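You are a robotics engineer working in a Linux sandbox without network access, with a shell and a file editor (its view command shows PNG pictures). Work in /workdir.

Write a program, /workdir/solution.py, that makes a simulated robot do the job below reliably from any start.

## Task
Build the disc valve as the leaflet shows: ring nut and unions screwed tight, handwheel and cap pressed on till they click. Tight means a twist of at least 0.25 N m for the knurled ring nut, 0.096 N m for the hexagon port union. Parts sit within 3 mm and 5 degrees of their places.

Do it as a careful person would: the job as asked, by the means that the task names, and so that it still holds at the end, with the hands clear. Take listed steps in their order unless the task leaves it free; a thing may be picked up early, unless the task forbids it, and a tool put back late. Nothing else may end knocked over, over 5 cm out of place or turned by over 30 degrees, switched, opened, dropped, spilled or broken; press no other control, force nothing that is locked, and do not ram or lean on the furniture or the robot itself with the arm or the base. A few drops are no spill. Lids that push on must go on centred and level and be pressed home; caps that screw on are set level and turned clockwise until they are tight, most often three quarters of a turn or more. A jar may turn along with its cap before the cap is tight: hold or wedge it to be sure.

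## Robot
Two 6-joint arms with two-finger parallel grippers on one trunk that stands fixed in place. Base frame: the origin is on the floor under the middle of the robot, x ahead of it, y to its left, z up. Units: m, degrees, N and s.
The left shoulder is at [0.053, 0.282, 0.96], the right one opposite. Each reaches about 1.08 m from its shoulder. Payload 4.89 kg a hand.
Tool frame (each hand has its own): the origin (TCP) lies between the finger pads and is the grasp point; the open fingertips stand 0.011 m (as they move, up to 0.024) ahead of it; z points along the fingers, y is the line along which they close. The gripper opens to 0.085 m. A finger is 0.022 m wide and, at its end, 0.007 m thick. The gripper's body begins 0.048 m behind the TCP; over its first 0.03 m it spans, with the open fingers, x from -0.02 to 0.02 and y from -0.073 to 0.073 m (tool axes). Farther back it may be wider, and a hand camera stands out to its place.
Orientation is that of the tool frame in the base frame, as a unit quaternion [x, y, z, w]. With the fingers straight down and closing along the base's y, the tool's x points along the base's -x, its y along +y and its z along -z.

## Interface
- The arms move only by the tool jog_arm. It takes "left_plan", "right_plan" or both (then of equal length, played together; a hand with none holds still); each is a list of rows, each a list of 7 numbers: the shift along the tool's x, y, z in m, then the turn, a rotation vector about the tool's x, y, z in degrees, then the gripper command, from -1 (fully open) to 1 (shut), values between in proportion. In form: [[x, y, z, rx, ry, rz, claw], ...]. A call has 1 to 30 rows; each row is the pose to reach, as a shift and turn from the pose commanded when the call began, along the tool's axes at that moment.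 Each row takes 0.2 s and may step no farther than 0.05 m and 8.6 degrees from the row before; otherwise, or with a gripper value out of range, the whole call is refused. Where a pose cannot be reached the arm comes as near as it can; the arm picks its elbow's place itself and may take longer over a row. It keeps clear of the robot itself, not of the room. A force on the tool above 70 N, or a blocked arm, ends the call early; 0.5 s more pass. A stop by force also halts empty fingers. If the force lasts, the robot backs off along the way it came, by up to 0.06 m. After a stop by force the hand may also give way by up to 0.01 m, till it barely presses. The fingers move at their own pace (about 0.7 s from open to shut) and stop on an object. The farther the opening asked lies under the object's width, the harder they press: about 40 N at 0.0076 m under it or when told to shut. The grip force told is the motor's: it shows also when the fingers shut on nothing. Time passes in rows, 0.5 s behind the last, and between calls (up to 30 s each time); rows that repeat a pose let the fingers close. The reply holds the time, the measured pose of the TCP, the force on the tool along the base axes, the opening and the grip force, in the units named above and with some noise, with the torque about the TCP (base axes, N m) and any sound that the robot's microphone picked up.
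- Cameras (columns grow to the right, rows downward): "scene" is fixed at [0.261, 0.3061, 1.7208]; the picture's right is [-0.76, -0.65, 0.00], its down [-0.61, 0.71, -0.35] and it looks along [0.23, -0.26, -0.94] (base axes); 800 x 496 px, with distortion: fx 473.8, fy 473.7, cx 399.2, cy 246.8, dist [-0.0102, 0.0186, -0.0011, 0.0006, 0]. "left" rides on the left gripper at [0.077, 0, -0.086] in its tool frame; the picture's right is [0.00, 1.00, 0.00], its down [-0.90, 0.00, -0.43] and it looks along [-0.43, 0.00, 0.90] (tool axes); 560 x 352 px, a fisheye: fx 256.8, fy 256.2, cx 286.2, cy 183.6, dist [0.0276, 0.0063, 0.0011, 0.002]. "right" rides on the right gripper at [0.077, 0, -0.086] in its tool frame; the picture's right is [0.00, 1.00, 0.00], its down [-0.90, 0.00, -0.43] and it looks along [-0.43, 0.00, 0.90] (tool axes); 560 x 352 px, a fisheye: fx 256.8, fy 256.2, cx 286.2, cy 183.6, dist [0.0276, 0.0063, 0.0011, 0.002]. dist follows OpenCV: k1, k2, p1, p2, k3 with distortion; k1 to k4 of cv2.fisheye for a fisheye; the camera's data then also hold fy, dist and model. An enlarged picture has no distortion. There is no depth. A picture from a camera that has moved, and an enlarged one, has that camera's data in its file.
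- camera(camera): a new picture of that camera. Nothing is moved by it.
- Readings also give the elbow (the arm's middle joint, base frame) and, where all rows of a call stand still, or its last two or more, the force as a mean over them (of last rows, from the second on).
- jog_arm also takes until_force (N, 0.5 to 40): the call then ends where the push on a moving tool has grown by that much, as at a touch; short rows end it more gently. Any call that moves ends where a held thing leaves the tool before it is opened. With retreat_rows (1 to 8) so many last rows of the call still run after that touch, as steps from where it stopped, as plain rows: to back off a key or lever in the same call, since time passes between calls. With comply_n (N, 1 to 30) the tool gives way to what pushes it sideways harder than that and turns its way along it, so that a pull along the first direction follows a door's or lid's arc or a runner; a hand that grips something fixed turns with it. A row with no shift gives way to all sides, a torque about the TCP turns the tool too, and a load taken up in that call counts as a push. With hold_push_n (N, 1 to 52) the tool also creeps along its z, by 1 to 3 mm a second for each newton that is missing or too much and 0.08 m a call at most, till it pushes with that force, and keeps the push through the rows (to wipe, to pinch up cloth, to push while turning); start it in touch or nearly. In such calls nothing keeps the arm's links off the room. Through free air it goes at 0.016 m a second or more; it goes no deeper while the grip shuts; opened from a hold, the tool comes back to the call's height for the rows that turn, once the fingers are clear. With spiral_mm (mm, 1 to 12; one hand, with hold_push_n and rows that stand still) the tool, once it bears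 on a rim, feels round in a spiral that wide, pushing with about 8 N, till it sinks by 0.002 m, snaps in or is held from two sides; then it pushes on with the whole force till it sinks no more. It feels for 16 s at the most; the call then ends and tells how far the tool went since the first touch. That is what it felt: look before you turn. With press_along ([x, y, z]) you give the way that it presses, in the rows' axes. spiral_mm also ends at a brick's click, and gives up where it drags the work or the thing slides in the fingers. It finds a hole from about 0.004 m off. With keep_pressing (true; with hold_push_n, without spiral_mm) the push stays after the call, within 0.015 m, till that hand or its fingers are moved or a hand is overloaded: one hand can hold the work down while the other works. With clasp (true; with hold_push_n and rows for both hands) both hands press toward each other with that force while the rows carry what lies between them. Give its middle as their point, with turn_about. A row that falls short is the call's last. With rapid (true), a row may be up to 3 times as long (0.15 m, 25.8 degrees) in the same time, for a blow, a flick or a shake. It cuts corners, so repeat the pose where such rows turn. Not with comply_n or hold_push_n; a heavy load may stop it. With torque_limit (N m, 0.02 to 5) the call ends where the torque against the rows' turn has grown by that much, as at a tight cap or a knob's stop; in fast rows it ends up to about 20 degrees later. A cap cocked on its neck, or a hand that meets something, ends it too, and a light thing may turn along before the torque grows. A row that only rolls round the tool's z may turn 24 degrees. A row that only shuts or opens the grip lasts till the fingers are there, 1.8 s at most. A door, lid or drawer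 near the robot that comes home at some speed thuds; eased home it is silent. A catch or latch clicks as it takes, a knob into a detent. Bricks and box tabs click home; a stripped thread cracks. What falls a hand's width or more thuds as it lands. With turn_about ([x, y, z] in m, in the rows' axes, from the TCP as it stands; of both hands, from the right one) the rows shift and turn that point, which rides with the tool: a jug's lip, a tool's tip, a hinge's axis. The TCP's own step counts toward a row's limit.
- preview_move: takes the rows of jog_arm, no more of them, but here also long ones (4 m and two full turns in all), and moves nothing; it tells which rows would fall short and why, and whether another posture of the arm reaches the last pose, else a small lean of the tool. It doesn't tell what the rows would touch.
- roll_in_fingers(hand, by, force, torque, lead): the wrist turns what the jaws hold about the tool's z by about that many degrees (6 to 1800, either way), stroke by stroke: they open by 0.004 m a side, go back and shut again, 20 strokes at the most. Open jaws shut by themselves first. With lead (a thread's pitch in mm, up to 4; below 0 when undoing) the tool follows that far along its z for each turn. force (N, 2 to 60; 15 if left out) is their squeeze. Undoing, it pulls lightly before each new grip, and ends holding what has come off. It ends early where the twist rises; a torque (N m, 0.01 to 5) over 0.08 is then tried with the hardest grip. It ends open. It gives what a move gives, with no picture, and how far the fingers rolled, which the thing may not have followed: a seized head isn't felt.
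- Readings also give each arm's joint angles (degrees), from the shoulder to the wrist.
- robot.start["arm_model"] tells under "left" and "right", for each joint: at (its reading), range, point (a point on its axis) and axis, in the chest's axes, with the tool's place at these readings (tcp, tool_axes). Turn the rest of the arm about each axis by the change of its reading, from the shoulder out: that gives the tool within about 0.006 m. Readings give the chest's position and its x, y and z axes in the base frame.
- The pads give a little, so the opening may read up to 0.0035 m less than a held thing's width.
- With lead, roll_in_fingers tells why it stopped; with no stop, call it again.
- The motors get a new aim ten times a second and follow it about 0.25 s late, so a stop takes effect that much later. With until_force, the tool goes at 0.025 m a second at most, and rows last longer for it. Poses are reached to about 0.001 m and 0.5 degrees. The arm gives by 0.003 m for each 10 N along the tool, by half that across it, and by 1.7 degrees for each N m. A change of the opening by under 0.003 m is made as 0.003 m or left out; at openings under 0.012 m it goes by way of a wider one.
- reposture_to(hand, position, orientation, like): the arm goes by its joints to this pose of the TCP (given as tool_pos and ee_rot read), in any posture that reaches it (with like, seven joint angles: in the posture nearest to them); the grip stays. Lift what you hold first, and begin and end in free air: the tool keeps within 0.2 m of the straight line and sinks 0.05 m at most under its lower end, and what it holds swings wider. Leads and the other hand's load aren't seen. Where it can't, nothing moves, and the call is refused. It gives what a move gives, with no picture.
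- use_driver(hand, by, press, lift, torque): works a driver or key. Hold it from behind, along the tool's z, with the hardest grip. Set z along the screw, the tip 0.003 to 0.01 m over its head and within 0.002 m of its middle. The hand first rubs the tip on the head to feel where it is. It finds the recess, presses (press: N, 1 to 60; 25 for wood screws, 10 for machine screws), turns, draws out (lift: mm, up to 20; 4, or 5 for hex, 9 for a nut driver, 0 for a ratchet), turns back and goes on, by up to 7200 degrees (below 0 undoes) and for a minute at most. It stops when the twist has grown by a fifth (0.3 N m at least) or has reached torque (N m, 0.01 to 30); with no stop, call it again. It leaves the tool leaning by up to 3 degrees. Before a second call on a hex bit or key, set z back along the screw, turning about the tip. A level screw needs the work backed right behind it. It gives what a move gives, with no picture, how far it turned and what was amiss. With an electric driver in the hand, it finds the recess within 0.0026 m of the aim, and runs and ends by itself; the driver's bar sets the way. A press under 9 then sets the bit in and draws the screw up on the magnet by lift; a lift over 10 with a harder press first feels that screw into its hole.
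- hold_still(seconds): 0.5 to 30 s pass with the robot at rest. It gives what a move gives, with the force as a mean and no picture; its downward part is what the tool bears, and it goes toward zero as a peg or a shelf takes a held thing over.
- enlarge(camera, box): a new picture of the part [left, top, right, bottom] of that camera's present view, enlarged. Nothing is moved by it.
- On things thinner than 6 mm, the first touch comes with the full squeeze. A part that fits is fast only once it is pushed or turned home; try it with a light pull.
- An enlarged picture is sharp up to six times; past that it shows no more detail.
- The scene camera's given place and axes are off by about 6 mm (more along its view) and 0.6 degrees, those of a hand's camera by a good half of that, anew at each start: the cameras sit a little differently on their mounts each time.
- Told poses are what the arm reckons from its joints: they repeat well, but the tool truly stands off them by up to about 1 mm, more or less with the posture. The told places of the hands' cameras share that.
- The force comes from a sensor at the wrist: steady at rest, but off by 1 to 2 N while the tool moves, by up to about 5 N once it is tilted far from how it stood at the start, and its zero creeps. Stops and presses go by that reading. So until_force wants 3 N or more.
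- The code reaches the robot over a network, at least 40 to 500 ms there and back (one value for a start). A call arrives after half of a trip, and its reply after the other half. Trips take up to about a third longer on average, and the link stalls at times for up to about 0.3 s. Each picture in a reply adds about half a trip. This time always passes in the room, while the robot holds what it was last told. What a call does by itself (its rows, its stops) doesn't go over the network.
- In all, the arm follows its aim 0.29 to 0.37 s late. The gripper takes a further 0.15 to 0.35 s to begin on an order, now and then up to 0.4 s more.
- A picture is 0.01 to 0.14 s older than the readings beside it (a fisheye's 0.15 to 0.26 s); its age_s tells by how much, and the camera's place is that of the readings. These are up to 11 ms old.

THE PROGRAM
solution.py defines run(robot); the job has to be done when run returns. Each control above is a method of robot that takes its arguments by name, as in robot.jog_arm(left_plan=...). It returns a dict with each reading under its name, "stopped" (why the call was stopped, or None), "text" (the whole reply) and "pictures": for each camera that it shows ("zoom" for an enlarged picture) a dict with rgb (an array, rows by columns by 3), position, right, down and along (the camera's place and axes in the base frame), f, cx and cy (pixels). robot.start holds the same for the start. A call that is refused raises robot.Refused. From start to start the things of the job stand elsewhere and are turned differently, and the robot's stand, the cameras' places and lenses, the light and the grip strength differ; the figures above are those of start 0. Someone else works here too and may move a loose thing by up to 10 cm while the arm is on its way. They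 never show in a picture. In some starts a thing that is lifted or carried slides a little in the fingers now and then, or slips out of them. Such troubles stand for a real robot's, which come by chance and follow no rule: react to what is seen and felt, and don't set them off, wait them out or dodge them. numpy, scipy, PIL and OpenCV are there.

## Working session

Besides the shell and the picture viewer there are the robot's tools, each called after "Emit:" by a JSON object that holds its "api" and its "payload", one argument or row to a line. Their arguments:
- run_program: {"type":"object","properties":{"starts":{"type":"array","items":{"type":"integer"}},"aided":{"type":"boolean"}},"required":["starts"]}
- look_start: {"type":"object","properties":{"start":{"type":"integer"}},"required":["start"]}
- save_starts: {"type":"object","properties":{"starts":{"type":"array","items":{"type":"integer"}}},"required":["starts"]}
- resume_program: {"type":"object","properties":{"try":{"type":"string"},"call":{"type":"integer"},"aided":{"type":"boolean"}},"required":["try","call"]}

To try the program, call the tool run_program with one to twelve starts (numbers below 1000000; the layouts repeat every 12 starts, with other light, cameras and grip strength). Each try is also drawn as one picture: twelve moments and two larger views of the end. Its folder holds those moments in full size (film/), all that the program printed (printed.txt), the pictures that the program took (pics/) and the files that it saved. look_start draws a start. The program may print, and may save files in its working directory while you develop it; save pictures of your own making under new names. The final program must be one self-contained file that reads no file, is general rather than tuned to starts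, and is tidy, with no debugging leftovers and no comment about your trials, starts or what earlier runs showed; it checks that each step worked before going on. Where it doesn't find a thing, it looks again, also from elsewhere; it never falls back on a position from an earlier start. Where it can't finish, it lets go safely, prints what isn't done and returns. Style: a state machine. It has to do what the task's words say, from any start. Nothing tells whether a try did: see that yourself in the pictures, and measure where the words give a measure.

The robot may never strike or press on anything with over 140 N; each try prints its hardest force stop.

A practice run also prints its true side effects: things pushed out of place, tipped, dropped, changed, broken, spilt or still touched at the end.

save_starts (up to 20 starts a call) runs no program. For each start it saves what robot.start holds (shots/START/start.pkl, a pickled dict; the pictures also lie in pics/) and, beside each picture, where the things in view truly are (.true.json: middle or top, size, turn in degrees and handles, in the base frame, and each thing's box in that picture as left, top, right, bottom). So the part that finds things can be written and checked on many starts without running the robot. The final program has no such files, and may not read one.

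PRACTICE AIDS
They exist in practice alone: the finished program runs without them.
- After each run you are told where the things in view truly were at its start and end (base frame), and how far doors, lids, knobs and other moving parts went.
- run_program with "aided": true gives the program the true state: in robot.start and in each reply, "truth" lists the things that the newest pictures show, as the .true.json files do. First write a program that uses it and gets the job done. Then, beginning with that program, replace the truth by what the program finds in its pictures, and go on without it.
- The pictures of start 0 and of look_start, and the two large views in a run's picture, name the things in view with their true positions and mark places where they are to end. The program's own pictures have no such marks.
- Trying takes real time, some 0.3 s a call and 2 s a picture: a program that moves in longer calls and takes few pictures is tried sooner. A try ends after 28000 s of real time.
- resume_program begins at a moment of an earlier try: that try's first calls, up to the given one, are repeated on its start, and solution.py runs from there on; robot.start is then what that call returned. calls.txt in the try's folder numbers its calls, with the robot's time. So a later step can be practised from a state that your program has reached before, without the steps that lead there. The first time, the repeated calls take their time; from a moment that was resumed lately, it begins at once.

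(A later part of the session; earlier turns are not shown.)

```bash
cd /workdir; cat src/a_base.py src/e_parts.py src/f_hand.py
```

```text
"""Builds the disc valve of the leaflet with one hand and its camera."""
import collections
import dataclasses
import functools
import itertools
import math
import re

import cv2
import numpy as np
from scipy import ndimage, optimize
from scipy.spatial.transform import Rotation

MM = 0.001
UP = np.array([0.0, 0.0, 1.0])


class Trouble(Exception):
    """A step did not go as planned; the state machine decides what follows."""


def require(condition, complaint):
    if not condition:
        raise Trouble(complaint)


# ---------------------------------------------------------------- geometry

def unit(v):
    v = np.asarray(v, float)
    return v / np.maximum(np.linalg.norm(v, axis=-1, keepdims=True), 1e-12)


def norm(v):
    return float(np.linalg.norm(v))


def angle(a, b):
    """Degrees between two directions."""
    return math.degrees(math.acos(np.clip(unit(a) @ unit(b), -1, 1)))


def heading(v):
    return math.degrees(math.atan2(v[1], v[0]))


def level(degrees):
    """The horizontal unit vector with this heading."""
    return np.array([math.cos(math.radians(degrees)), math.sin(math.radians(degrees)), 0.0])


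def wrap(degrees, period=360.0):
    return (degrees + period / 2) % period - period / 2


def turn(axis, degrees):
    return Rotation.from_rotvec(unit(axis) * degrees, degrees=True).as_matrix()


def turn_onto(a, b):
    """The shortest rotation that takes direction a to direction b."""
    axis = np.cross(a, b)
    if norm(axis) < 1e-9:
        axis = np.cross(a, [1.0, 0.3, 0.1])
    return turn(axis, angle(a, b))


def tool_axes(yaw, lean=0.0):
    """Fingers down and camera facing the heading yaw; a positive lean raises the fingers that way."""
    return turn(UP, yaw) @ turn([0, 1, 0], -lean) @ np.diag([-1.0, 1.0, -1.0])


class Pose:
    """A rigid frame: axes R (columns) and origin p."""

    def __init__(self, R=None, p=None):
        self.R = np.eye(3) if R is None else np.array(R, float)
        self.p = np.zeros(3) if p is None else np.array(p, float)

    def __matmul__(self, other):
        if isinstance(other, Pose):
            return Pose(self.R @ other.R, self.R @ other.p + self.p)
        return np.asarray(other, float) @ self.R.T + self.p

    @property
    def inv(self):
        return Pose(self.R.T, -self.R.T @ self.p)

    @property
    def z(self):
        return self.R[:, 2]

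    def shifted(self, by):
        return Pose(self.R, self.p + by)

    def at_height(self, z):
        return Pose(self.R, [*self.p[:2], z])

    def turned(self, R, about):
        return Pose(R @ self.R, about + R @ (self.p - about))

    def nudged(self, step):
        """Shifted by step[:3] and turned about its origin by the rotation vector step[3:] (radians)."""
        return Pose(Rotation.from_rotvec(step[3:]).as_matrix() @ self.R, self.p + step[:3])

    def gap(self, other):
        """Distance and angle (degrees) to another pose."""
        return norm(other.p - self.p), math.degrees(Rotation.from_matrix(self.R.T @ other.R).magnitude())

    def line_to(self, other, step, step_degrees, laps=0):
        """Poses on the straight way to another pose, that one included, with extra laps about z."""
        local = self.R.T @ other.R
        swing = turn_onto(UP, local[:, 2])
        roll = heading((swing.T @ local)[:, 0]) + 360 * laps
        swing = Rotation.from_matrix(swing).as_rotvec(degrees=True)
        count = max(1, math.ceil(norm(other.p - self.p) / step),
                    math.ceil(math.hypot(norm(swing), roll) / step_degrees))
        shares = np.arange(1, count + 1) / count
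        turns = (Rotation.from_rotvec(np.outer(shares, swing), degrees=True)
                 * Rotation.from_rotvec(np.outer(shares, UP * roll), degrees=True)).as_matrix()
        return [Pose(self.R @ R, self.p + s * (other.p - self.p)) for s, R in zip(shares, turns)]



# ---------------------------------------------------------------- the kit

@dataclasses.dataclass(frozen=True, eq=False)
class Kind:
    """A sort of thing on the bench. Lengths are in mm.

    tint tells from a pixel's lightness, warmth and greenness, each compared with the black kit
    boards, whether it may belong to such a thing. sure is the least score that counts as seen.
    """

    name: str
    shape: object
    tint: object = None
    sure: float = 0.4
    lying: float = 90.0  # the tilt at which it lies on its side
    steady: float = 24.0  # the tilt from which it safely drops onto its foot
    hold: tuple = ()  # its width where the fingers take it from above, and their tips' height on it
    bands: tuple = ()  # (width, from height, to height) where it can be pinched from the side
    entry: float = 0.0  # its foot's height above the bench where it meets the valve,
    let_go: float = 0.0  # where the fingers have to leave it,
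    home: float = 0.0  # and where it belongs
    pitch: float = 0.0  # of its thread
    wrench: tuple = ()  # like hold, for the last twist
    twist: float = 0.0  # the torque (N m) that it gets then
    press: tuple = ()  # the opening of the fingers that push it home, and their force in N


def white(light, warm, green):
    return (light > 0.5) & (abs(green) < 0.08)


def nickel(light, warm, green):
    return (abs(green) < 0.09) & ((light > 0.65) | (light + 3 * warm > 0.15))


LEAFLET = Kind("leaflet", Leaflet(), sure=0.33)
BODY = Kind("valve body", Body())
CASE = Kind("gauge case", Case(), sure=0.45)
LARGE_BOARD = Kind("large board", Slab(200, 138, 16, holes=((68, 38.3, 5.5),), rings=(
    (-68, 38.3, 20.5), (0, 38.3, 23), (68, 38.3, 20.5), (-66, -34.7, 29.6), (3, -34.7, 15.5), (69, -34.7, 24.5))))
SMALL_BOARD = Kind("small board", Slab(164, 60, 16, holes=((-56, 0, 7), (0, 0, 7), (56, 0, 10.5)),
                                       rings=((-56, 0, 12.5), (0, 0, 12.5), (56, 0, 14.5))))
RING_GAUGE = Kind("ring gauge", Turned([(10, 0), (24, 0), (24, 21), (23, 22), (10.6, 22), (10, 21.4)]), white)
PLUG_GAUGE = Kind("plug gauge", Turned([(0, 0), (10, 0), (10, 23), (8.5, 24), (8.5, 70), (10, 70), (10, 79),
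                                        (9, 80), (0, 80)]), sure=0.33)
SEAT = Kind("seat", Turned([(6, 0), (17, 0), (18, 1), (18, 9), (17, 10), (6, 10), (5.2, 9.2), (5.2, 0.8)]),
            white, hold=(36, 4.5), bands=((36, 1, 9),), entry=38, let_go=34.3, home=16, press=(0, 8))
SPINDLE = Kind("spindle", Turned([(0, 0), (4, 0), (5, 1), (5, 8), (17.4, 8), (18, 8.6), (18, 11.4), (17.4, 12),
                                  (6, 12), (6, 53.1), (5.1, 54), (4.5, 54), (4.5, 65), (3.5, 66), (0, 66)]),
               lambda light, warm, green: (light > 0.12) & (abs(green) < 0.08), sure=0.38, lying=106,
               steady=-1, hold=(12, 40), bands=((12, 34, 50),), entry=38, let_go=18, home=18, press=(0, 8))
BEARING = Kind("bearing", Turned([(7.2, 0), (12.6, 0), (13, 0.4), (13, 1.6), (12.6, 2), (8.5, 2), (8.5, 13.2),
                                  (7.7, 14), (6.7, 14), (6.2, 13.5), (6.2, 1)]),
               lambda light, warm, green: (warm > 0.12) & (abs(green) < 0.12), sure=0.35, lying=112,
               hold=(17, 4), bands=((17, 6, 13), (26, 0.4, 1.6)), entry=84, let_go=35, home=30)
BONNET = Kind("bonnet", Turned([(9.7, 0), (17, 0), (18, 1), (18, 5), (20.1, 5), (20.5, 5.4), (20.5, 8.6),
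                                (20.1, 9), (12, 9), (12, 28.2), (11.2, 29), (6.75, 29), (6.25, 28.5), (6.25, 13),
                                (8.7, 13), (8.7, 1)]),
              lambda light, warm, green: (green > 0.07) & (warm > 0.05), lying=114,
              hold=(24, 12), bands=((24, 19, 28), (41, 5.4, 8.6)), entry=84, let_go=33, home=33, press=(15, 10))
NUT = Kind("ring nut", Turned([(23.9, 0), (26.15, 0), (26.8, 0.8), (26.8, 13.4), (26.15, 14.2), (14.15, 14.2),
                               (13.35, 13.4), (13.35, 10), (23.1, 10), (23.1, 0.8)], smooth=(2, 3)),
           nickel, hold=(53.6, 3), bands=((53.6, 1, 13),), entry=84, let_go=37.5, home=33,
           pitch=1.5, wrench=(53.6, 3), twist=0.37)
UNION = Kind("port union", Union(), nickel, sure=0.22, steady=0, hold=(12.6, 19), bands=((19.6, 7.7, 16.3),),
             entry=24, let_go=22.4, home=17, pitch=1.337, wrench=(17, 9), twist=0.125)
HANDWHEEL = Kind("handwheel", Handwheel(), lambda light, warm, green: green < -0.17,
                 hold=(42.5, 6), bands=((43, 1, 18),), entry=84, let_go=73.2, home=72, press=(8, 33))
CAP = Kind("cap", Turned([(0, 0), (9.2, 0), (10, 0.8), (10, 5.8), (12, 5.8), (12, 13.9), (11, 15.1), (0, 15.1)]),
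           white, hold=(24, 7), bands=((24, 6, 14),), entry=91, let_go=87.5, home=86.5, press=(6, 17))

BOARDS = (LARGE_BOARD, SMALL_BOARD)
SUPPORTS = (BODY, CASE, *BOARDS)
FIXTURES = (LEAFLET, *SUPPORTS)
SMALL_THINGS = (HANDWHEEL, BONNET, RING_GAUGE, NUT, SEAT, SPINDLE, BEARING, PLUG_GAUGE, CAP, UNION, UNION)
STEPS = ((SEAT, 0), (SPINDLE, 0), (BEARING, 0), (BONNET, 0), (NUT, 0),
         (UNION, -Body.PORT), (UNION, Body.PORT), (HANDWHEEL, 0), (CAP, 0))


# ---------------------------------------------------------------- one arm with its gripper and camera

def camera_of(picture):
    axes = np.stack([picture["right"], picture["down"], picture["along"]], 1)
    return Pose(Rotation.from_matrix(axes).as_matrix(), picture["position"])


class Hand:
    """Turns poses into rows for one arm, and keeps its latest readings."""

    WIDEST = 0.085

    def __init__(self, robot, side):
        self.robot, self.side = robot, side
        self.linkage = Linkage(robot.start, side)
        self.clicks = 0
        self.note(robot.start)
        self.lens = robot.start["pictures"][side]
        self.told_mount = self.mount = self.pose.inv @ camera_of(self.lens)
        self.claw = -1.0
        self.idle_force, self.idle_torque = self.force, self.torque
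        self.load = self.held = None  # the shape in the fingers, and its pose in the tool frame

    def note(self, reply):
        side = self.side
        self.pose = Pose(Rotation.from_quat(reply[side + "_ee_rot"]).as_matrix(), reply[side + "_tool_pos"])
        self.opening = reply[side + "_opening"]
        self.force = np.array(reply.get(side + "_mean force", reply[side + "_contact_force"]))
        self.torque = np.array(reply[side + "_wrist_torque"])
        self.stopped = reply.get("stopped")
        self.clicks += bool(re.search(r"heard:.*(snap|click)", reply.get("text", "")))

    @property
    def yaw(self):
        return heading(self.pose.R[:, 1]) - 90

    def play(self, poses, **options):
        """Runs through the poses, a row each; tells whether the arm got to the end unstopped."""
        base = self.pose
        for first in range(0, len(poses), 30):
            steps = [base.inv @ pose for pose in poses[first:first + 30]]
            rows = [[*step.p.tolist(), *Rotation.from_matrix(step.R).as_rotvec(degrees=True).tolist(), self.claw]
                    for step in steps]
            self.note(self.robot.jog_arm(**{self.side + "_plan": rows}, **options))
            base = base @ steps[-1]
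            distance, degrees = base.gap(self.pose)
            if self.stopped or distance > 20 * MM or degrees > 10:
                return False
        return "hold_push_n" in options or (distance < 5 * MM and degrees < 3)

    def way_to(self, goal, step, start=None):
        """Poses straight to the goal, rolling the way that keeps the wrist within its range."""
        start = start or self.pose
        for laps in (0, 1, -1):
            poses = start.line_to(goal, step, 8.0, laps)
            if np.abs(np.diff(self.linkage.solve([start] + poses)[0], axis=0)).max() < 45:
                return poses
        return None

    def glide(self, goal, step=0.02, rest=0, **options):
        poses = self.way_to(goal, step)
        return poses is not None and self.play(poses + [goal] * rest, **options)

    def rise(self, by):
        """Goes straight up; where the hand has pressed, that takes more than one try."""
        goal = self.pose.shifted(by * UP)
        return any(self.glide(goal, 10 * MM) for _ in range(3))

    def feel_towards(self, goal, force):
        """Creeps to the goal; tells whether it touched something on the way."""
        return not self.glide(goal, 3 * MM, until_force=force)

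    def rolls(self, degrees, step):
        """Poses that roll the tool clockwise about its own axis."""
        count = max(1, math.ceil(abs(degrees) / step))
        return [self.pose @ Pose(turn(UP, degrees * (k + 1) / count)) for k in range(count)]

    def grip(self, opening):
        claw = float(np.clip(1 - 2 * opening / self.WIDEST, -1, 1))
        if abs(claw - self.claw) > 1e-3:
            self.claw = claw
            self.play([self.pose])

    def let_go(self, opening):
        self.grip(opening)
        self.load = self.held = None

    def carrying(self, goal, R):
        """The tool pose, turned as little from R as may be, that has the load's axis and middle at the goal's."""
        R = turn_onto(R @ self.held.z, goal.z) @ R
        return Pose(R, goal @ self.load.middle - R @ (self.held @ self.load.middle))

    def bear_down(self, force, **options):
        """Pushes down with this force, yielding to what pushes the fingers aside; tells whether it bears."""
        for share in (0.5, 1, 1):
            aside = 0.15 * MM * (self.force - self.idle_force) * [1, 1, 0] * (share > 0.5)
            self.play([self.pose.shifted(aside)] * 7, hold_push_n=share * force,
                      press_along=(-self.pose.R[2]).tolist(), **options)
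        return (self.force - self.idle_force)[2] > 0.6 * force

    def rest(self):
        self.note(self.robot.hold_still(seconds=0.5))

    def tare(self, count=1):
        """Notes what the wrist's sensor reads in free air, as the mean of so many readings."""
        readings = []
        for _ in range(count):
            self.rest()
            readings.append((self.force, self.torque))
        self.idle_force, self.idle_torque = np.mean(readings, axis=0)

    @property
    def twist(self):
        """The clockwise torque that the upright hand exerts."""
        return (self.torque - self.idle_torque)[2]

    def twist_to(self, torque, **options):
        """Turns clockwise in small steps until the twist has reached the torque; tells whether it about did."""
        twists = collections.deque([0.0] * 4, maxlen=4)
        for _ in range(20):
            require(self.play(self.rolls(2, 2) * 4, **options), "the hand was stopped in turning")
            twists.append(self.twist)
            if twists[-1] > 1.35 * torque or np.mean(twists) > torque:
                return True
        return np.mean(twists) > 0.87 * torque

    def snap(self, point, radius):
        """An enlarged picture of the ball round the point."""
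        frame, camera = np.array(self.lens["rgb"].shape[1::-1]), self.pose @ self.mount
        half = self.lens["f"] * math.atan(radius / norm(point - camera.p))
        half = int(np.clip(half, frame[0] / 14, frame[1] / 2))
        middle = np.clip(np.round(to_pixels(self.lens, camera.inv @ point)), half, frame - half).astype(int)
        box = [*(middle - half).tolist(), *(middle + half).tolist()]
        picture = self.robot.enlarge(camera=self.side, box=box)["pictures"]["zoom"]
        self.pose = Pose(camera_of(picture).R @ self.told_mount.R.T, self.pose.p)
        return picture

    def blockers(self):
        load = [(self.load, self.pose @ self.held)] if self.load else []
        return [(gripper(self.opening), self.pose), *load]

    def view(self, point, radius):
        picture = self.snap(point, radius)
        return View(picture["rgb"], picture["f"], (picture["cx"], picture["cy"]), self.pose @ self.mount,
                    self.blockers())

    def map_view(self, point, reach, pixel_size):
        """A view straight down on the square round the point; a fine one is made of four pictures."""
        if 2 * reach / pixel_size < 600:
            pictures = [self.snap(point, reach)]
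        else:
            pictures = [self.snap(point + 0.62 * reach * level(self.yaw + 45 + 90 * k), 0.53 * reach)
                        for k in range(4)]
        view = overhead(pictures, self.pose @ self.mount, point, reach, pixel_size)
        view.blockers = self.blockers()
        return view

    def viewpoint(self, point, yaw, lean, distance):
        """The tool pose that has the point in the middle of the picture."""
        camera = Pose(tool_axes(yaw, lean)) @ self.mount
        return Pose(tool_axes(yaw, lean), point - distance * camera.z - camera.p)

    def lookout(self, point, yaw, aside=0.0):
        """The tool pose from which the camera overlooks the bench round the point."""
        eye = point + 0.54 * UP + 0.03 * level(yaw) + aside * level(yaw + 90)
        return Pose(tool_axes(yaw, -10), eye - tool_axes(yaw, -10) @ self.mount.p)

    def yaw_for_wrist(self, point, degrees):
        """The yaw at which the upright tool has its wrist that far clockwise of the middle of its range."""
        yaws = np.arange(0, 360, 2.0)
        wrist = self.linkage.solve([Pose(tool_axes(yaw), point) for yaw in yaws])[0][:, 5]
        return yaws[np.abs(self.linkage.roll_sign * (wrist - self.linkage.limits[5].mean()) - degrees).argmin()]

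    def park(self):
        """Goes up and then aside, next to its own shoulder."""
        shoulder = self.linkage.points[0]
        out = np.sign(shoulder[1])
        goal = Pose(tool_axes(30 * out), shoulder + [0.25, 0.17 * out, 0.19])
        return self.glide(self.pose.at_height(max(goal.p[2], self.pose.p[2])), 0.04) and self.glide(goal, 0.045)
```

```bash
cd /workdir; cat src/g_bench.py
```

```text
# ---------------------------------------------------------------- what stands on the bench

def seek_body(view, ground):
    """The pose and score of the valve body in a view straight down on a bench of about that height."""
    poses, fits = stances(BODY.shape, [0], np.arange(-0.08, 0.081, 0.02)), [(None, 0.0)]
    for spot in blue_spots(view, ground + BODY.shape.height):
        spot = spot - BODY.shape.height * UP
        coarse = view.coarse(spot, 3 * MM)
        found = scan(BODY.shape, poses, [coarse], [coarse.edge_maps], spot, 30 * MM, 3 * MM)
        fits.append(best_fit(BODY.shape, [pose for _, pose in found[:4]], [view], [4, 2.5, 1.5, 1],
                             [10, 10, 15, 0.02, 0.02, 3]))
    return max(fits, key=lambda fit: fit[1])


class Thing:
    """One thing of a kind. Its pose is None while it is lost or held."""

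    def __init__(self, kind):
        self.kind, self.shape = kind, kind.shape
        self.pose, self.score = None, 0.0

    @property
    def middle(self):
        return self.pose @ self.shape.middle


class Bench:
    """The things that the camera has found, and the search for them."""

    ANY_TILT = np.linspace(0, 180, 13)
    LEVEL = [5, 5, 0.1, 0.02, 0.02, 3]  # the slack of a thing that stands flat on the bench top

    def __init__(self, body):
        self.loose = [Thing(kind) for kind in FIXTURES + SMALL_THINGS]
        self.body = self.loose[FIXTURES.index(BODY)]
        self.body.pose = body
        self.top, self.facing = body.p[2], body.R
        self.fitted = []  # their poses are in the body's frame
        self.decoys = []
        self.footholds = [body.p[:2]]  # places that are known to be over the bench top

    def move(self, thing, group=None, pose=None):
        """Takes the thing out of its group, and puts it into another one at this pose."""
        for former in (self.loose, self.fitted):
            if thing in former:
                former.remove(thing)
        if group is not None:
            group.append(thing)
        thing.pose = pose

    def riders(self, body, *but):
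        """The shape and pose of the parts on the valve, with the body at this pose."""
        return [(t.shape, body @ t.pose) for t in self.fitted if body and t not in but]

    def solids(self, *but):
        """The shape and pose of everything that is known."""
        return [(t.shape, t.pose) for t in self.loose if t.pose and t not in but] + self.riders(self.body.pose, *but)

    def room(self, points, solids, most=20 * MM, floor=True):
        """How far each point is from the solids and the bench top, up to the most."""
        room = np.minimum(points[..., 2] - self.top, most) if floor else np.full(points.shape[:-1], most)
        flat = points.reshape(-1, 3)
        low, high = flat.min(0, initial=9), flat.max(0, initial=-9)
        for shape, pose in solids:
            middle = pose @ shape.middle
            if norm(middle - np.clip(middle, low, high)) < shape.size + most:
                beyond = np.linalg.norm(points - middle, axis=-1) - shape.size
                near = beyond < most
                room[near] = np.minimum(room[near], np.maximum(shape.distance(pose.inv @ points[near]), beyond[near]))
        return room

    def tints(self, view):
        """Lightness, warmth and greenness of each pixel; None where no board shows to compare with."""
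        boards = [view.cover(t.shape, t.pose) for t in self.loose if t.pose and t.kind in BOARDS]
        black = np.any(boards, axis=0) & view.shown
        if black.sum() < 3000:
            return None
        tones = np.log(cv2.medianBlur(np.uint8(np.minimum(view.rgb / 2, 255)), 7) + np.float32(2))
        red, green, blue = np.moveaxis(tones, 2, 0)
        tints = [(red + green + blue) / 3, red - blue, green - (red + blue) / 2]
        return [tint - np.median(tint[black]) for tint in tints]

    def align(self, view, kinds):
        """Corrects the camera of a far view, so that it shows such things where they are known to be."""
        known, seen = [], []
        for thing in (thing for thing in self.loose if thing.pose and thing.kind in kinds):
            pose, score = refine(thing.shape, thing.pose, [view], [4, 2.5, 1.5, 1, 0.6], self.LEVEL, self.solids(thing))
            if score > thing.kind.sure and pose.gap(thing.pose)[0] < 8 * MM:
                marks = thing.shape.skin[::math.ceil(len(thing.shape.skin) / 8)]
                known += list(thing.pose @ marks)
                seen += list(unit(view.camera.inv @ (pose @ marks)))
        if known:
            view.camera = solve_camera(view.camera, np.array(known), np.array(seen))

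    def take_stock(self, views, centre, reach, kinds, wanted=(), supports=BOARDS):
        """Follows the known things of these kinds and seeks the lost ones, the wanted in any pose."""
        ground = np.array([*centre[:2], self.top])
        tints = [self.tints(view) for view in views]
        self.facing = self.body.pose.R if self.body.pose else self.facing
        for thing in self.loose:
            if thing.kind in kinds and thing.pose and any(view.shows(thing.middle) for view in views):
                guess, thing.pose = thing.pose, None
                self.adopt([self.fit(thing.kind, guess, views, tints)])
        for sought, tilts in ((set(kinds) - {UNION}, [0]), (set(wanted) - {UNION}, self.ANY_TILT),
                              (set(kinds) & {UNION}, [90]), (set(wanted) & {UNION}, self.ANY_TILT)):
            lost = dict.fromkeys(thing.kind for thing in self.loose if thing.kind in sought and not thing.pose)
            self.adopt([self.fit(kind, guess, views, tints) for kind in lost
                        for guess in self.guesses(kind, tilts, views, tints, ground, reach, supports)])

    def guesses(self, kind, tilts, views, tints, ground, reach, supports):
        """Poses at which the views show edges like those of this kind that nothing known explains."""
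        shape, large = kind.shape, kind in FIXTURES
        step = 3 * MM if large else 1.3 * MM
        below = [thing for thing in self.loose if thing.pose and thing.kind in supports and not large]
        known = self.solids(*below) + [(shape, pose) for other, pose in self.decoys if other is kind]
        coarse, maps = [view.coarse(ground, 1.1 * step) for view in views], []
        for view, small, tint in zip(views, coarse, tints):
            gate = kind.tint(*tint) & view.shown if kind.tint and tint else view.shown
            gate = cv2.dilate(np.uint8(gate), np.ones((11, 11)))
            gate = cv2.resize(gate, small.shown.shape[::-1], interpolation=cv2.INTER_NEAREST) > 0
            for other, pose in known:
                gate &= ~small.cover(other, pose) & ~small.tracing(other, pose)
            maps.append(small.edge_maps * gate)
        poses = stances(shape, tilts, np.arange(0, max((t.shape.height for t in below), default=0) + MM, 8 * MM))
        if max(tilts) > 0:
            unexplained = [layers * ~np.any([view.tracing(t.shape, t.pose) for t in below], axis=0)
                           for view, layers in zip(coarse, maps)]
            return [pose for spot in busy_spots(coarse, unexplained, min(shape.size, 25 * MM), ground, reach, 4)
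                    for pose in distinct(scan(shape, poses, coarse, maps, spot, shape.size, step), 6)]
        count = 1 if large else math.ceil(reach / 0.06)
        middles = ((np.arange(count) + 0.5) * 2 / count - 1) * reach
        found = [pair for x, y in itertools.product(middles, middles)
                 for pair in scan(shape, poses, coarse, maps, ground + [x, y, 0], reach / count, step)[:3]]
        return [pose for _, pose in sorted(found, key=lambda pair: -pair[0])[:10]]

    def fit(self, kind, guess, views, tints):
        """The guess refined, and a score for how well edges and tint agree with the kind."""
        if kind is BODY and angle(guess.R[:, 0], self.facing[:, 0]) > 90:
            guess = guess @ Pose(turn(UP, 180))
        slack, others = [3, 3, 6, 6, 6, 10], self.solids() + self.riders(kind is BODY and guess)
        if kind in FIXTURES:
            guess, slack = Pose(turn(UP, heading(guess.R[:, 0])), guess.p).at_height(self.top), self.LEVEL
        pose, score = refine(kind.shape, guess, views, [2.5, 1.5, 1, 0.6], slack, others)
        shares = [kind.tint(*(t[mask] for t in tint)).mean() for view, tint in zip(views, tints)
                  if kind.tint and tint and (mask := view.cover(kind.shape, pose) & view.shown).any()]
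        return score * min(1, max(shares, default=1) / 0.4), kind, pose

    def adopt(self, fits):
        """Gives lost things the fits that rest on something without sinking into it, the best first."""
        for score, kind, pose in sorted(fits, key=lambda fit: -fit[0]):
            thing = next((t for t in self.loose if t.kind is kind and not t.pose), None)
            if thing and score > kind.sure and (kind in FIXTURES or self.rests(thing, pose)):
                thing.pose, thing.score = pose, score
                if kind in SUPPORTS:
                    self.footholds += list((pose @ kind.shape.skin)[::8, :2])
                elif kind is not LEAFLET and score > 0.4:
                    self.footholds.append(thing.middle[:2])

    def rests(self, thing, pose):
        """Whether at this pose the thing would lie on something, and in nothing."""
        shape = thing.shape
        crowded = any(norm(t.middle - pose @ shape.middle) < 0.5 * (t.shape.size + shape.size)
                      for t in self.loose if t.pose and t.kind not in FIXTURES and t is not thing)
        return not crowded and abs(self.room(pose @ shape.skin, self.solids(thing)).min()) < 6 * MM

    def close_fit(self, thing, views, reach):
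        """The pose and score of the thing in close views, within reach of where it was thought to be."""
        shape, others = thing.shape, self.solids(thing)
        attempt = lambda guesses: best_fit(shape, guesses, views, [1.5, 1, 0.6, 0.4, 0.25], [3, 3, 3, 8, 8, 8], others)
        pose, score = attempt([thing.pose])
        if score < 0.55 or angle(pose.z, UP) > 8:
            ground = np.array([*thing.middle[:2], self.top])
            foot = max((thing.pose @ shape.skin)[:, 2].min() - self.top, 0)
            poses = stances(shape, self.ANY_TILT, [0] if foot < 4 * MM else [0, foot])
            coarse = [view.coarse(ground, 1 * MM) for view in views]
            found = scan(shape, poses, coarse, [view.edge_maps for view in coarse], ground, reach, 1 * MM)
            pose, score = attempt([pose] + distinct(found, 10))
        if thing.kind is UNION:
            pose, score = attempt([pose, pose @ Pose(turn([1, 0, 0], 180), 24 * MM * UP)])
        if thing.kind is SEAT and pose.z[2] < 0:
            pose = pose.turned(turn(pose.R[:, 0], 180), pose @ shape.middle)
        for tilt in (0, thing.kind.lying, 180):
            axis = turn(np.cross(UP, pose.z), tilt) @ UP
            if angle(axis, pose.z) < 5:
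                guess = pose.turned(turn_onto(pose.z, axis), pose @ shape.middle)
                settled = refine(shape, guess, views, FINE, [2, 2, 2, 0.02, 0.02, 5], others)
                pose, score = settled if settled[1] > score - 0.05 else (pose, score)
        return pose, score

    def follow_neighbours(self, thing, views):
        """Corrects the poses of what stands next to the thing, from close views of it."""
        for other in self.loose:
            if (other.pose and other is not thing and other.kind not in (LEAFLET, BODY)
                    and other.shape.distance(other.pose.inv @ thing.middle) < 38 * MM):
                slack = [1.5, 1.5, 0.1, 0.02, 0.02, 0.2] if other.kind in FIXTURES else [1.5, 1.5, 1.5, 3, 3, 3]
                pose, score = refine(other.shape, other.pose, views, [2.5, 1.5, 1, 0.6], slack, self.solids(other))
                if score > other.kind.sure + 0.1:
                    other.pose = pose

    def follow_body(self, view):
        """Corrects the body's pose from a close view; tells whether the body was about where expected."""
        body = self.body
        guesses = [body.pose.turned(turn(UP, change), body.pose.p) for change in (0, -6, 6, -14, 14)]
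        pose, score = best_fit(body.shape, guesses, [view], [3, 2] + FINE, [3, 3, 0.2, 0.02, 0.02, 3],
                               self.solids(body))
        if score > BODY.sure:
            body.pose = Pose(turn(UP, heading(pose.R[:, 0])), pose.p).at_height(self.top)
        return score > BODY.sure

    def follow_part(self, part, view, place, heights):
        """Measures how the part sits at that place of the valve; tells whether it is there, and upright."""
        body, shape = self.body.pose, part.shape
        guesses = [body @ Pose(turn(UP, spin), [place, 0, height * MM]) for height in heights
                   for spin in np.arange(0, shape.period or 1, 10)]
        pose, score = best_fit(shape, guesses, [view], FINE, [0.3, 0.3, 6, 3, 3, 10], self.solids(part))
        pose = body.inv @ pose
        seen = score > part.kind.sure + 0.1 and norm(pose.p[:2] - [place, 0]) < 2 * MM and angle(pose.z, UP) < 8
        if seen:
            part.pose = pose
        return seen
```

```bash
cd /workdir; cat src/h_plan.py
```

```text
# ---------------------------------------------------------------- planning grasps and moves

@dataclasses.dataclass
class Grasp:
    """A tool pose at which the fingers shut on that width, and how the hand gets there."""

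    tool: Pose
    width: float
    opening: float = 0.0
    hover: Pose = None


def fan(step):
    """Angles round the circle, the smallest first."""
    return sorted(np.arange(-180, 180, step), key=abs)


class Planner:
    """Finds poses and routes that the arm reaches and that keep clear of all known things."""

    HOVER = 36 * MM
    STEEPEST = 57

    def __init__(self, hand, bench, other, tools):
        """Plans for one hand, while the other hand may be at any of these tool poses."""
        self.hand, self.bench = hand, bench
        _, _, links, radii = other.linkage.solve(tools)
        x, _, z = other.linkage.points[0]
        self.robot = [(Slab(230, 1100, (z - 0.15) / MM), Pose(None, [x, 0, 0]))]
        self.robot += [(Balls(centres, radii), Pose()) for centres in links]
        self.robot += [(gripper(other.opening), tool) for tool in tools]

    def reaches(self, tools, solids):
        """Which of the poses the arm gets to with its links in free air."""
        _, margin, centres, radii = self.hand.linkage.solve(tools)
        room = self.bench.room(centres[:, 8:], solids + self.robot, 0.09) - radii[8:]
        return (margin > 4) & (room.min(1) > 10 * MM)

    def room(self, tool, opening, solids):
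        """The least room that the gripper has at this pose."""
        model = gripper(opening)
        return (self.bench.room(tool @ model.skin, solids + self.robot) - model.margins).min()

    def is_free(self, tools, solids, margin):
        """Whether the hand as it is, with its load, has that much room at all these poses."""
        hand = self.hand
        return self.reaches(tools, solids).all() and all(
            self.room(tool, hand.opening, solids) > margin
            and (not hand.load or self.bench.room((tool @ hand.held) @ hand.load.skin, solids).min() > margin)
            for tool in tools)

    def route(self, goal):
        """Rows to the goal: straight if that is free, else up, across and down, as low as may be; or None."""
        hand, start, solids = self.hand, self.hand.pose, self.bench.solids()
        step = 22 * MM if hand.load else 35 * MM
        lowest = self.bench.top + (90 * MM if norm((goal.p - start.p)[:2]) > 40 * MM else 0)
        highest = max(start.p[2], goal.p[2], lowest)
        legs = [(start, goal)] if min(start.p[2], goal.p[2]) > lowest else []
        legs += [(start.at_height(highest + rise), goal.at_height(highest + rise))
                 for rise in (0, 0.015, 0.03, 0.05, 0.08, 0.12, 0.18, 0.26)]
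        for first, last in legs:
            samples = hand.way_to(last, 12 * MM, first)
            if samples and self.is_free([first] + samples, solids, 10 * MM):
                up = start.line_to(first, 15 * MM, 8) + [first] if start.gap(first)[0] > MM else []
                down = [last] + last.line_to(goal, 15 * MM, 8) if last.gap(goal)[0] > MM else []
                return up + hand.way_to(last, step, first) + down + [goal] * 2
        return None

    def viewpoint(self, point, lean, distance, yaw, *but):
        """A free pose with a clear sight of the point, as like the one asked for as may be."""
        hand, solids = self.hand, self.bench.solids()
        marks = point + np.array([15 * MM * UP + 12 * MM * level(90 * k) for k in range(4)])
        for farther, share, change in itertools.product((0, 0.04, 0.1), (1, 0.5), fan(30)):
            tool = hand.viewpoint(point, yaw + change, share * lean, distance + farther)
            if (self.is_free([tool], solids, 14 * MM)
                    and in_sight(marks, (tool @ hand.mount).p, self.bench.solids(*but)).all()):
                return tool
        raise Trouble("there is no place to look from")

    def lookout(self, point, yaw, aside):
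        """A free pose from which to overlook the bench round the point."""
        for change in fan(30):
            tool = self.hand.lookout(point, yaw + change, aside)
            if self.is_free([tool], self.bench.solids(), 14 * MM):
                return tool
        raise Trouble("there is no place to overlook the bench from")

    def sweep(self, point, opening):
        """The yaw from which the upright tool can roll farthest clockwise at this point, and how far."""
        bench, first = self.bench, self.hand.yaw_for_wrist(point, -150)
        others = bench.solids(bench.body, *bench.fitted)
        tools = [Pose(tool_axes(first - degrees), point) for degrees in range(0, 301, 10)]
        runs, count = ndimage.label(self.reaches(tools, others)
                                    & [self.room(tool, opening, others) > 0 for tool in tools])
        require(count, "there is no room to turn the hand")
        longest = np.flatnonzero(runs == np.bincount(runs)[1:].argmax() + 1)
        return first - 10.0 * longest[0], 10.0 * (longest[-1] - longest[0])

    def uprights(self, point, yaws, opening, *but):
        """The upright tool at this point, at those of the yaws that leave room to roll on a little."""
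        solids, found = self.bench.solids(*but), []
        for yaw in yaws:
            tools = [Pose(tool_axes(yaw - degrees), point) for degrees in (0, 20, 40, 60)]
            wrist = self.hand.linkage.solve(tools)[0][:, 5]
            if (self.reaches(tools, solids).all() and np.ptp(wrist) < 90
                    and min(self.room(tool, opening, solids) for tool in tools[:2]) > 0):
                found.append(tools[0])
        require(found, "there is no room for the fingers")
        return found

    def steadying(self):
        """Rows that bring the shut fingertips, leaning outwards, to 8 mm over an end of the body; or None."""
        body, solids = self.bench.body.pose, self.bench.solids()
        for lean, change, end, side, facing in itertools.product((45, 55, 35), (0, 25, -25, 50, -50), *[(1, -1)] * 3):
            R = tool_axes(heading(facing * end * body.R[:, 0]) + change, -facing * lean)
            tip = np.array([-facing * 11 * MM, 0, tip_reach(0)])
            hover = Pose(R, body @ (np.array([52 * end, 14 * side, 32]) * MM) - R @ tip)
            entry = hover.shifted(0.03 * UP - 0.07 * hover.z)
            last = entry.line_to(hover, 10 * MM, 8)
            if self.is_free([hover.shifted(-4 * MM * UP)], solids, 2 * MM) and self.is_free(last, solids, 4 * MM):
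                way = self.route(entry)
                if way and self.is_free(way, solids, 8 * MM):
                    return way + last + [hover] * 2
        return None

    def approach(self, grasp, thing, pose):
        """Completes the grasp with an opening and a hover pose, or gives None if it cannot be made."""
        others, itself, tool = self.bench.solids(thing), [(thing.shape, pose)], grasp.tool
        shut = gripper(grasp.width + 1 * MM)
        if (self.room(tool, grasp.width, others) < 0.6 * MM
                or thing.shape.distance((pose.inv @ tool) @ shut.skin).min() < -0.5 * MM):
            return None
        for play, back in itertools.product((14, 10, 7, 5), (UP, -tool.z)):
            opening = grasp.width + play * MM
            way = [tool.shifted(share * self.HOVER * back) for share in (0, 0.15, 0.35, 0.6, 1)]
            if (all(self.room(at, opening, others + itself) > 0.8 * MM for at in way)
                    and self.reaches(way + [tool.shifted(0.08 * UP)], others).all()):
                return Grasp(tool, grasp.width, opening, way[-1])
        return None

    def grasp_from_above(self, thing, pose):
        """The roomiest grasp along the thing's axis: the one by which it is fitted."""
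        if angle(pose.z, UP) > 50:
            return None
        width, tips = (size * MM for size in thing.kind.hold)
        first = heading(pose.R[:, 0]) + 15
        yaws = sorted(first + np.arange(0, 360, 30 if thing.kind is HANDWHEEL else 15),
                      key=lambda yaw: abs(wrap(yaw - self.hand.yaw)))
        found = []
        for yaw in yaws:
            tool = Pose(turn_onto(UP, pose.z) @ tool_axes(yaw), pose @ ((tips + tip_reach(width)) * UP))
            if grasp := self.approach(Grasp(tool, width), thing, pose):
                spare = self.room(tool, grasp.opening + 4 * MM, self.bench.solids(thing))
                found.append((min(spare, 2 * MM) + grasp.opening - width, grasp))
                if found[-1][0] > 15.5 * MM:
                    break
        return max(found, key=lambda pair: pair[0], default=(0, None))[1]

    def pinches(self, thing, pose):
        """Grasps across the thing or from end to end, each with how well the pads bear on it (mm)."""
        spread, frames = np.linspace(-1, 1, 5)[:, None], []
        for yaw in np.arange(0, 360, 45) if abs(pose.z[2]) > 0.94 else heading(pose.z) + np.array([0, 180]):
            for lean in range(-55, 56, 5):
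                R = tool_axes(yaw, lean)
                R = turn_onto(R[:, 1], R[:, 1] - pose.z * (pose.z @ R[:, 1])) @ R
                frames += [(R, width, (low + high) / 2, spread * (high - low) / 2 * pose.z @ R)
                           for width, low, high in thing.kind.bands]
        for along in (pose.z, -pose.z) if abs(pose.z[2]) < 0.5 else ():
            R, height = tool_axes(heading(along) - 90), thing.shape.height / MM
            frames.append((turn_onto(R[:, 1], along) @ R, height, height / 2, spread * [5, 0, 0]))
        for R, width, height, line in frames:
            for aside, depth in itertools.product(np.arange(-12, 13, 1.5), (1, 2, 3, 4, 5.5, 7, 10)):
                inset = np.minimum(depth - line[:, 2], 11 - np.abs(aside + line[:, 0]))
                place = np.array([aside * MM, 0, tip_reach(width * MM) - depth * MM])
                yield (np.clip(inset, 0, 6).mean(),
                       Grasp(Pose(R, pose @ (height * MM * UP) - R @ place), width * MM))

    def turnings(self, thing, pose, tilts):
        """Grasps that can bring the thing to one of the tilts on level ground, the surest first.

        With each comes the thing's orientation there.
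        """
        found, known = [], {}
        foot = (pose @ thing.shape.skin)[:, 2].min()
        for bearing, grasp in self.pinches(thing, pose):
            R, key = grasp.tool.R, (grasp.tool.R.tobytes(), grasp.width)
            if key not in known:
                known[key] = self.droop(R, grasp.width), []
                for tilt, sign in itertools.product(tilts, (1, -1)):
                    swing = turn_onto(pose.z, turn(R[:, 1] * [1, 1, 0], sign * tilt) @ UP)
                    if angle(swing @ R[:, 2], -UP) < self.STEEPEST and (tilt or sign > 0):
                        low = (thing.shape.skin @ (swing @ pose.R)[2]).min() + self.droop(swing @ R, grasp.width)
                        known[key][1].append((tilt, swing, low))
            droop, swings = known[key]
            for tilt, swing, low in swings:
                spare = min(grasp.tool.p[2] - droop - max(self.bench.top, foot - 16 * MM),
                            swing[2] @ (grasp.tool.p - pose.p) - low)
                if bearing > 1.0 and spare > 0.9 * MM:
                    steep = max(angle(R[:, 2], -UP), angle(swing @ R[:, 2], -UP))
                    merit = bearing + min(spare / MM, 2) / 2 - 0.03 * steep - 0.08 * abs(tilt - tilts[0])
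                    found.append((merit, grasp, swing @ pose.R))
        return [entry[1:] for entry in sorted(found, key=lambda entry: -entry[0])]

    @staticmethod
    def droop(R, opening):
        """How far the gripper reaches below its TCP."""
        return (gripper(opening).margins - gripper(opening).skin @ R[2]).max()

    def open_spots(self, thing, near):
        """Level places with room round them, the best for a thing that is now near that point first."""
        bench, size = self.bench, thing.shape.size
        line = np.arange(-0.26, 0.26, 8 * MM)
        grid = np.stack(np.meshgrid(line, line, [0]), -1).reshape(-1, 3) + [*bench.body.pose.p[:2], bench.top]
        outline = cv2.convexHull(np.float32(bench.footholds))
        inland = np.array([cv2.pointPolygonTest(outline, point[:2].tolist(), True) for point in grid]) > 15 * MM
        grounds = [(grid[inland], None)]
        for board in (t for t in bench.loose if t.pose and t.kind in BOARDS):
            points = grid + board.shape.height * UP
            sunk = board.pose.inv @ (points - 8 * MM * UP)
            ring = [0 * UP] + [0.6 * size * level(45 * k) for k in range(8)]
            grounds.append((points[np.all([board.shape.distance(sunk + out) < -4 * MM for out in ring], 0)], board))
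        rated = []
        for points, board in grounds:
            room = bench.room(points + 8 * MM * UP, bench.solids(thing, board), 0.06, floor=False)
            merit = np.minimum(room, size + 30 * MM) - 0.12 * np.linalg.norm(points - near, axis=1)
            rated += zip(merit[room > size + 6 * MM], points[room > size + 6 * MM])
        spots = []
        for _, point in sorted(rated, key=lambda pair: -pair[0]):
            if len(spots) < 14 and all(norm(point - other) > 30 * MM for other in spots):
                spots.append(point)
        return spots

    def settings(self, thing, R, held, width, spots):
        """Poses on the spots, turned from R about the vertical, at which the hand can leave the thing."""
        others, shape = self.bench.solids(thing), thing.shape
        for spot in spots:
            x, y, _ = R @ shape.middle
            first = Pose(R, spot - [x, y, (shape.skin @ R[2]).min()])
            poses = [first.turned(turn(UP, change), spot) for change in fan(20)]
            tools = [pose @ held.inv for pose in poses]
            able = self.reaches(tools, others) & self.reaches([tool.shifted(0.08 * UP) for tool in tools], others)
            for pose, tool in itertools.compress(zip(poses, tools), able):
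                if (self.room(tool, width + 12 * MM, others) > 0.5 * MM
                        and self.room(tool.shifted(3 * MM * UP), width + 18 * MM, others) > 3 * MM):
                    yield pose

    def able_turnings(self, thing, pose, tilts, most):
        """Those turnings whose grasps can be made, at most two for each orientation of the tool."""
        made = collections.Counter()
        for grasp, R in self.turnings(thing, pose, tilts):
            key = grasp.tool.R.tobytes()
            if made.total() < most and made[key] < 2:
                if grasp := self.approach(grasp, thing, pose):
                    made[key] += 1
                    yield grasp, R

    def righting(self, thing, pose, most=8):
        """A grasp, and the pose to set the thing down in so that it ends upright; or None."""
        tilts = [tilt for tilt in (0, 12, 24) if tilt <= thing.kind.steady]
        spots = self.open_spots(thing, pose.p)
        for grasp, R in self.able_turnings(thing, pose, tilts, most):
            settings = self.settings(thing, R, grasp.tool.inv @ pose, grasp.width, spots)
            for rest in itertools.islice(settings, 20):
                stood = Pose(None, [*rest.p[:2], (rest @ thing.shape.skin)[:, 2].min()])
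                if self.grasp_from_above(thing, stood):
                    return grasp, rest
        return None

    def fitting(self, kind, site, held, width, yaw):
        """The tool pose, near that yaw, that has the held thing upright at the site; or None."""
        solids = self.bench.solids()
        for change in fan(15):
            R = turn_onto(tool_axes(yaw + change) @ held.z, UP) @ tool_axes(yaw + change)
            tool = Pose(R, site - R @ held.p)
            way = [tool.shifted(height * MM * UP) for height in (kind.let_go, kind.entry + 12)]
            if self.reaches(way, solids).all() and self.room(way[0], width + 5 * MM, solids) > -1.5 * MM:
                return tool
        return None

    def plan(self, thing, site):
        """The next grasp on the thing, and where to set it down; None there means: fit it."""
        pose, kind = thing.pose, thing.kind
        if grasp := self.grasp_from_above(thing, pose):
            return grasp, None
        if kind.steady < 0:
            for grasp, _ in self.able_turnings(thing, pose, [0], 8):
                if self.fitting(kind, site, grasp.tool.inv @ pose, grasp.width, self.hand.yaw):
                    return grasp, None
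        elif plan := self.righting(thing, pose):
            return plan
        spots, fallback = self.open_spots(thing, pose.p), None
        for grasp, R in self.able_turnings(thing, pose, [kind.lying], 3):
            for spot in spots[:6]:
                settings = self.settings(thing, R, grasp.tool.inv @ pose, grasp.width, [spot])
                for rest in itertools.islice(settings, 0, None, 3):
                    fallback = fallback or (grasp, rest)
                    if kind.steady < 0 or self.righting(thing, rest, 2):
                        return grasp, rest
        require(fallback, f"the {kind.name} cannot be grasped where it lies")
        return fallback
```

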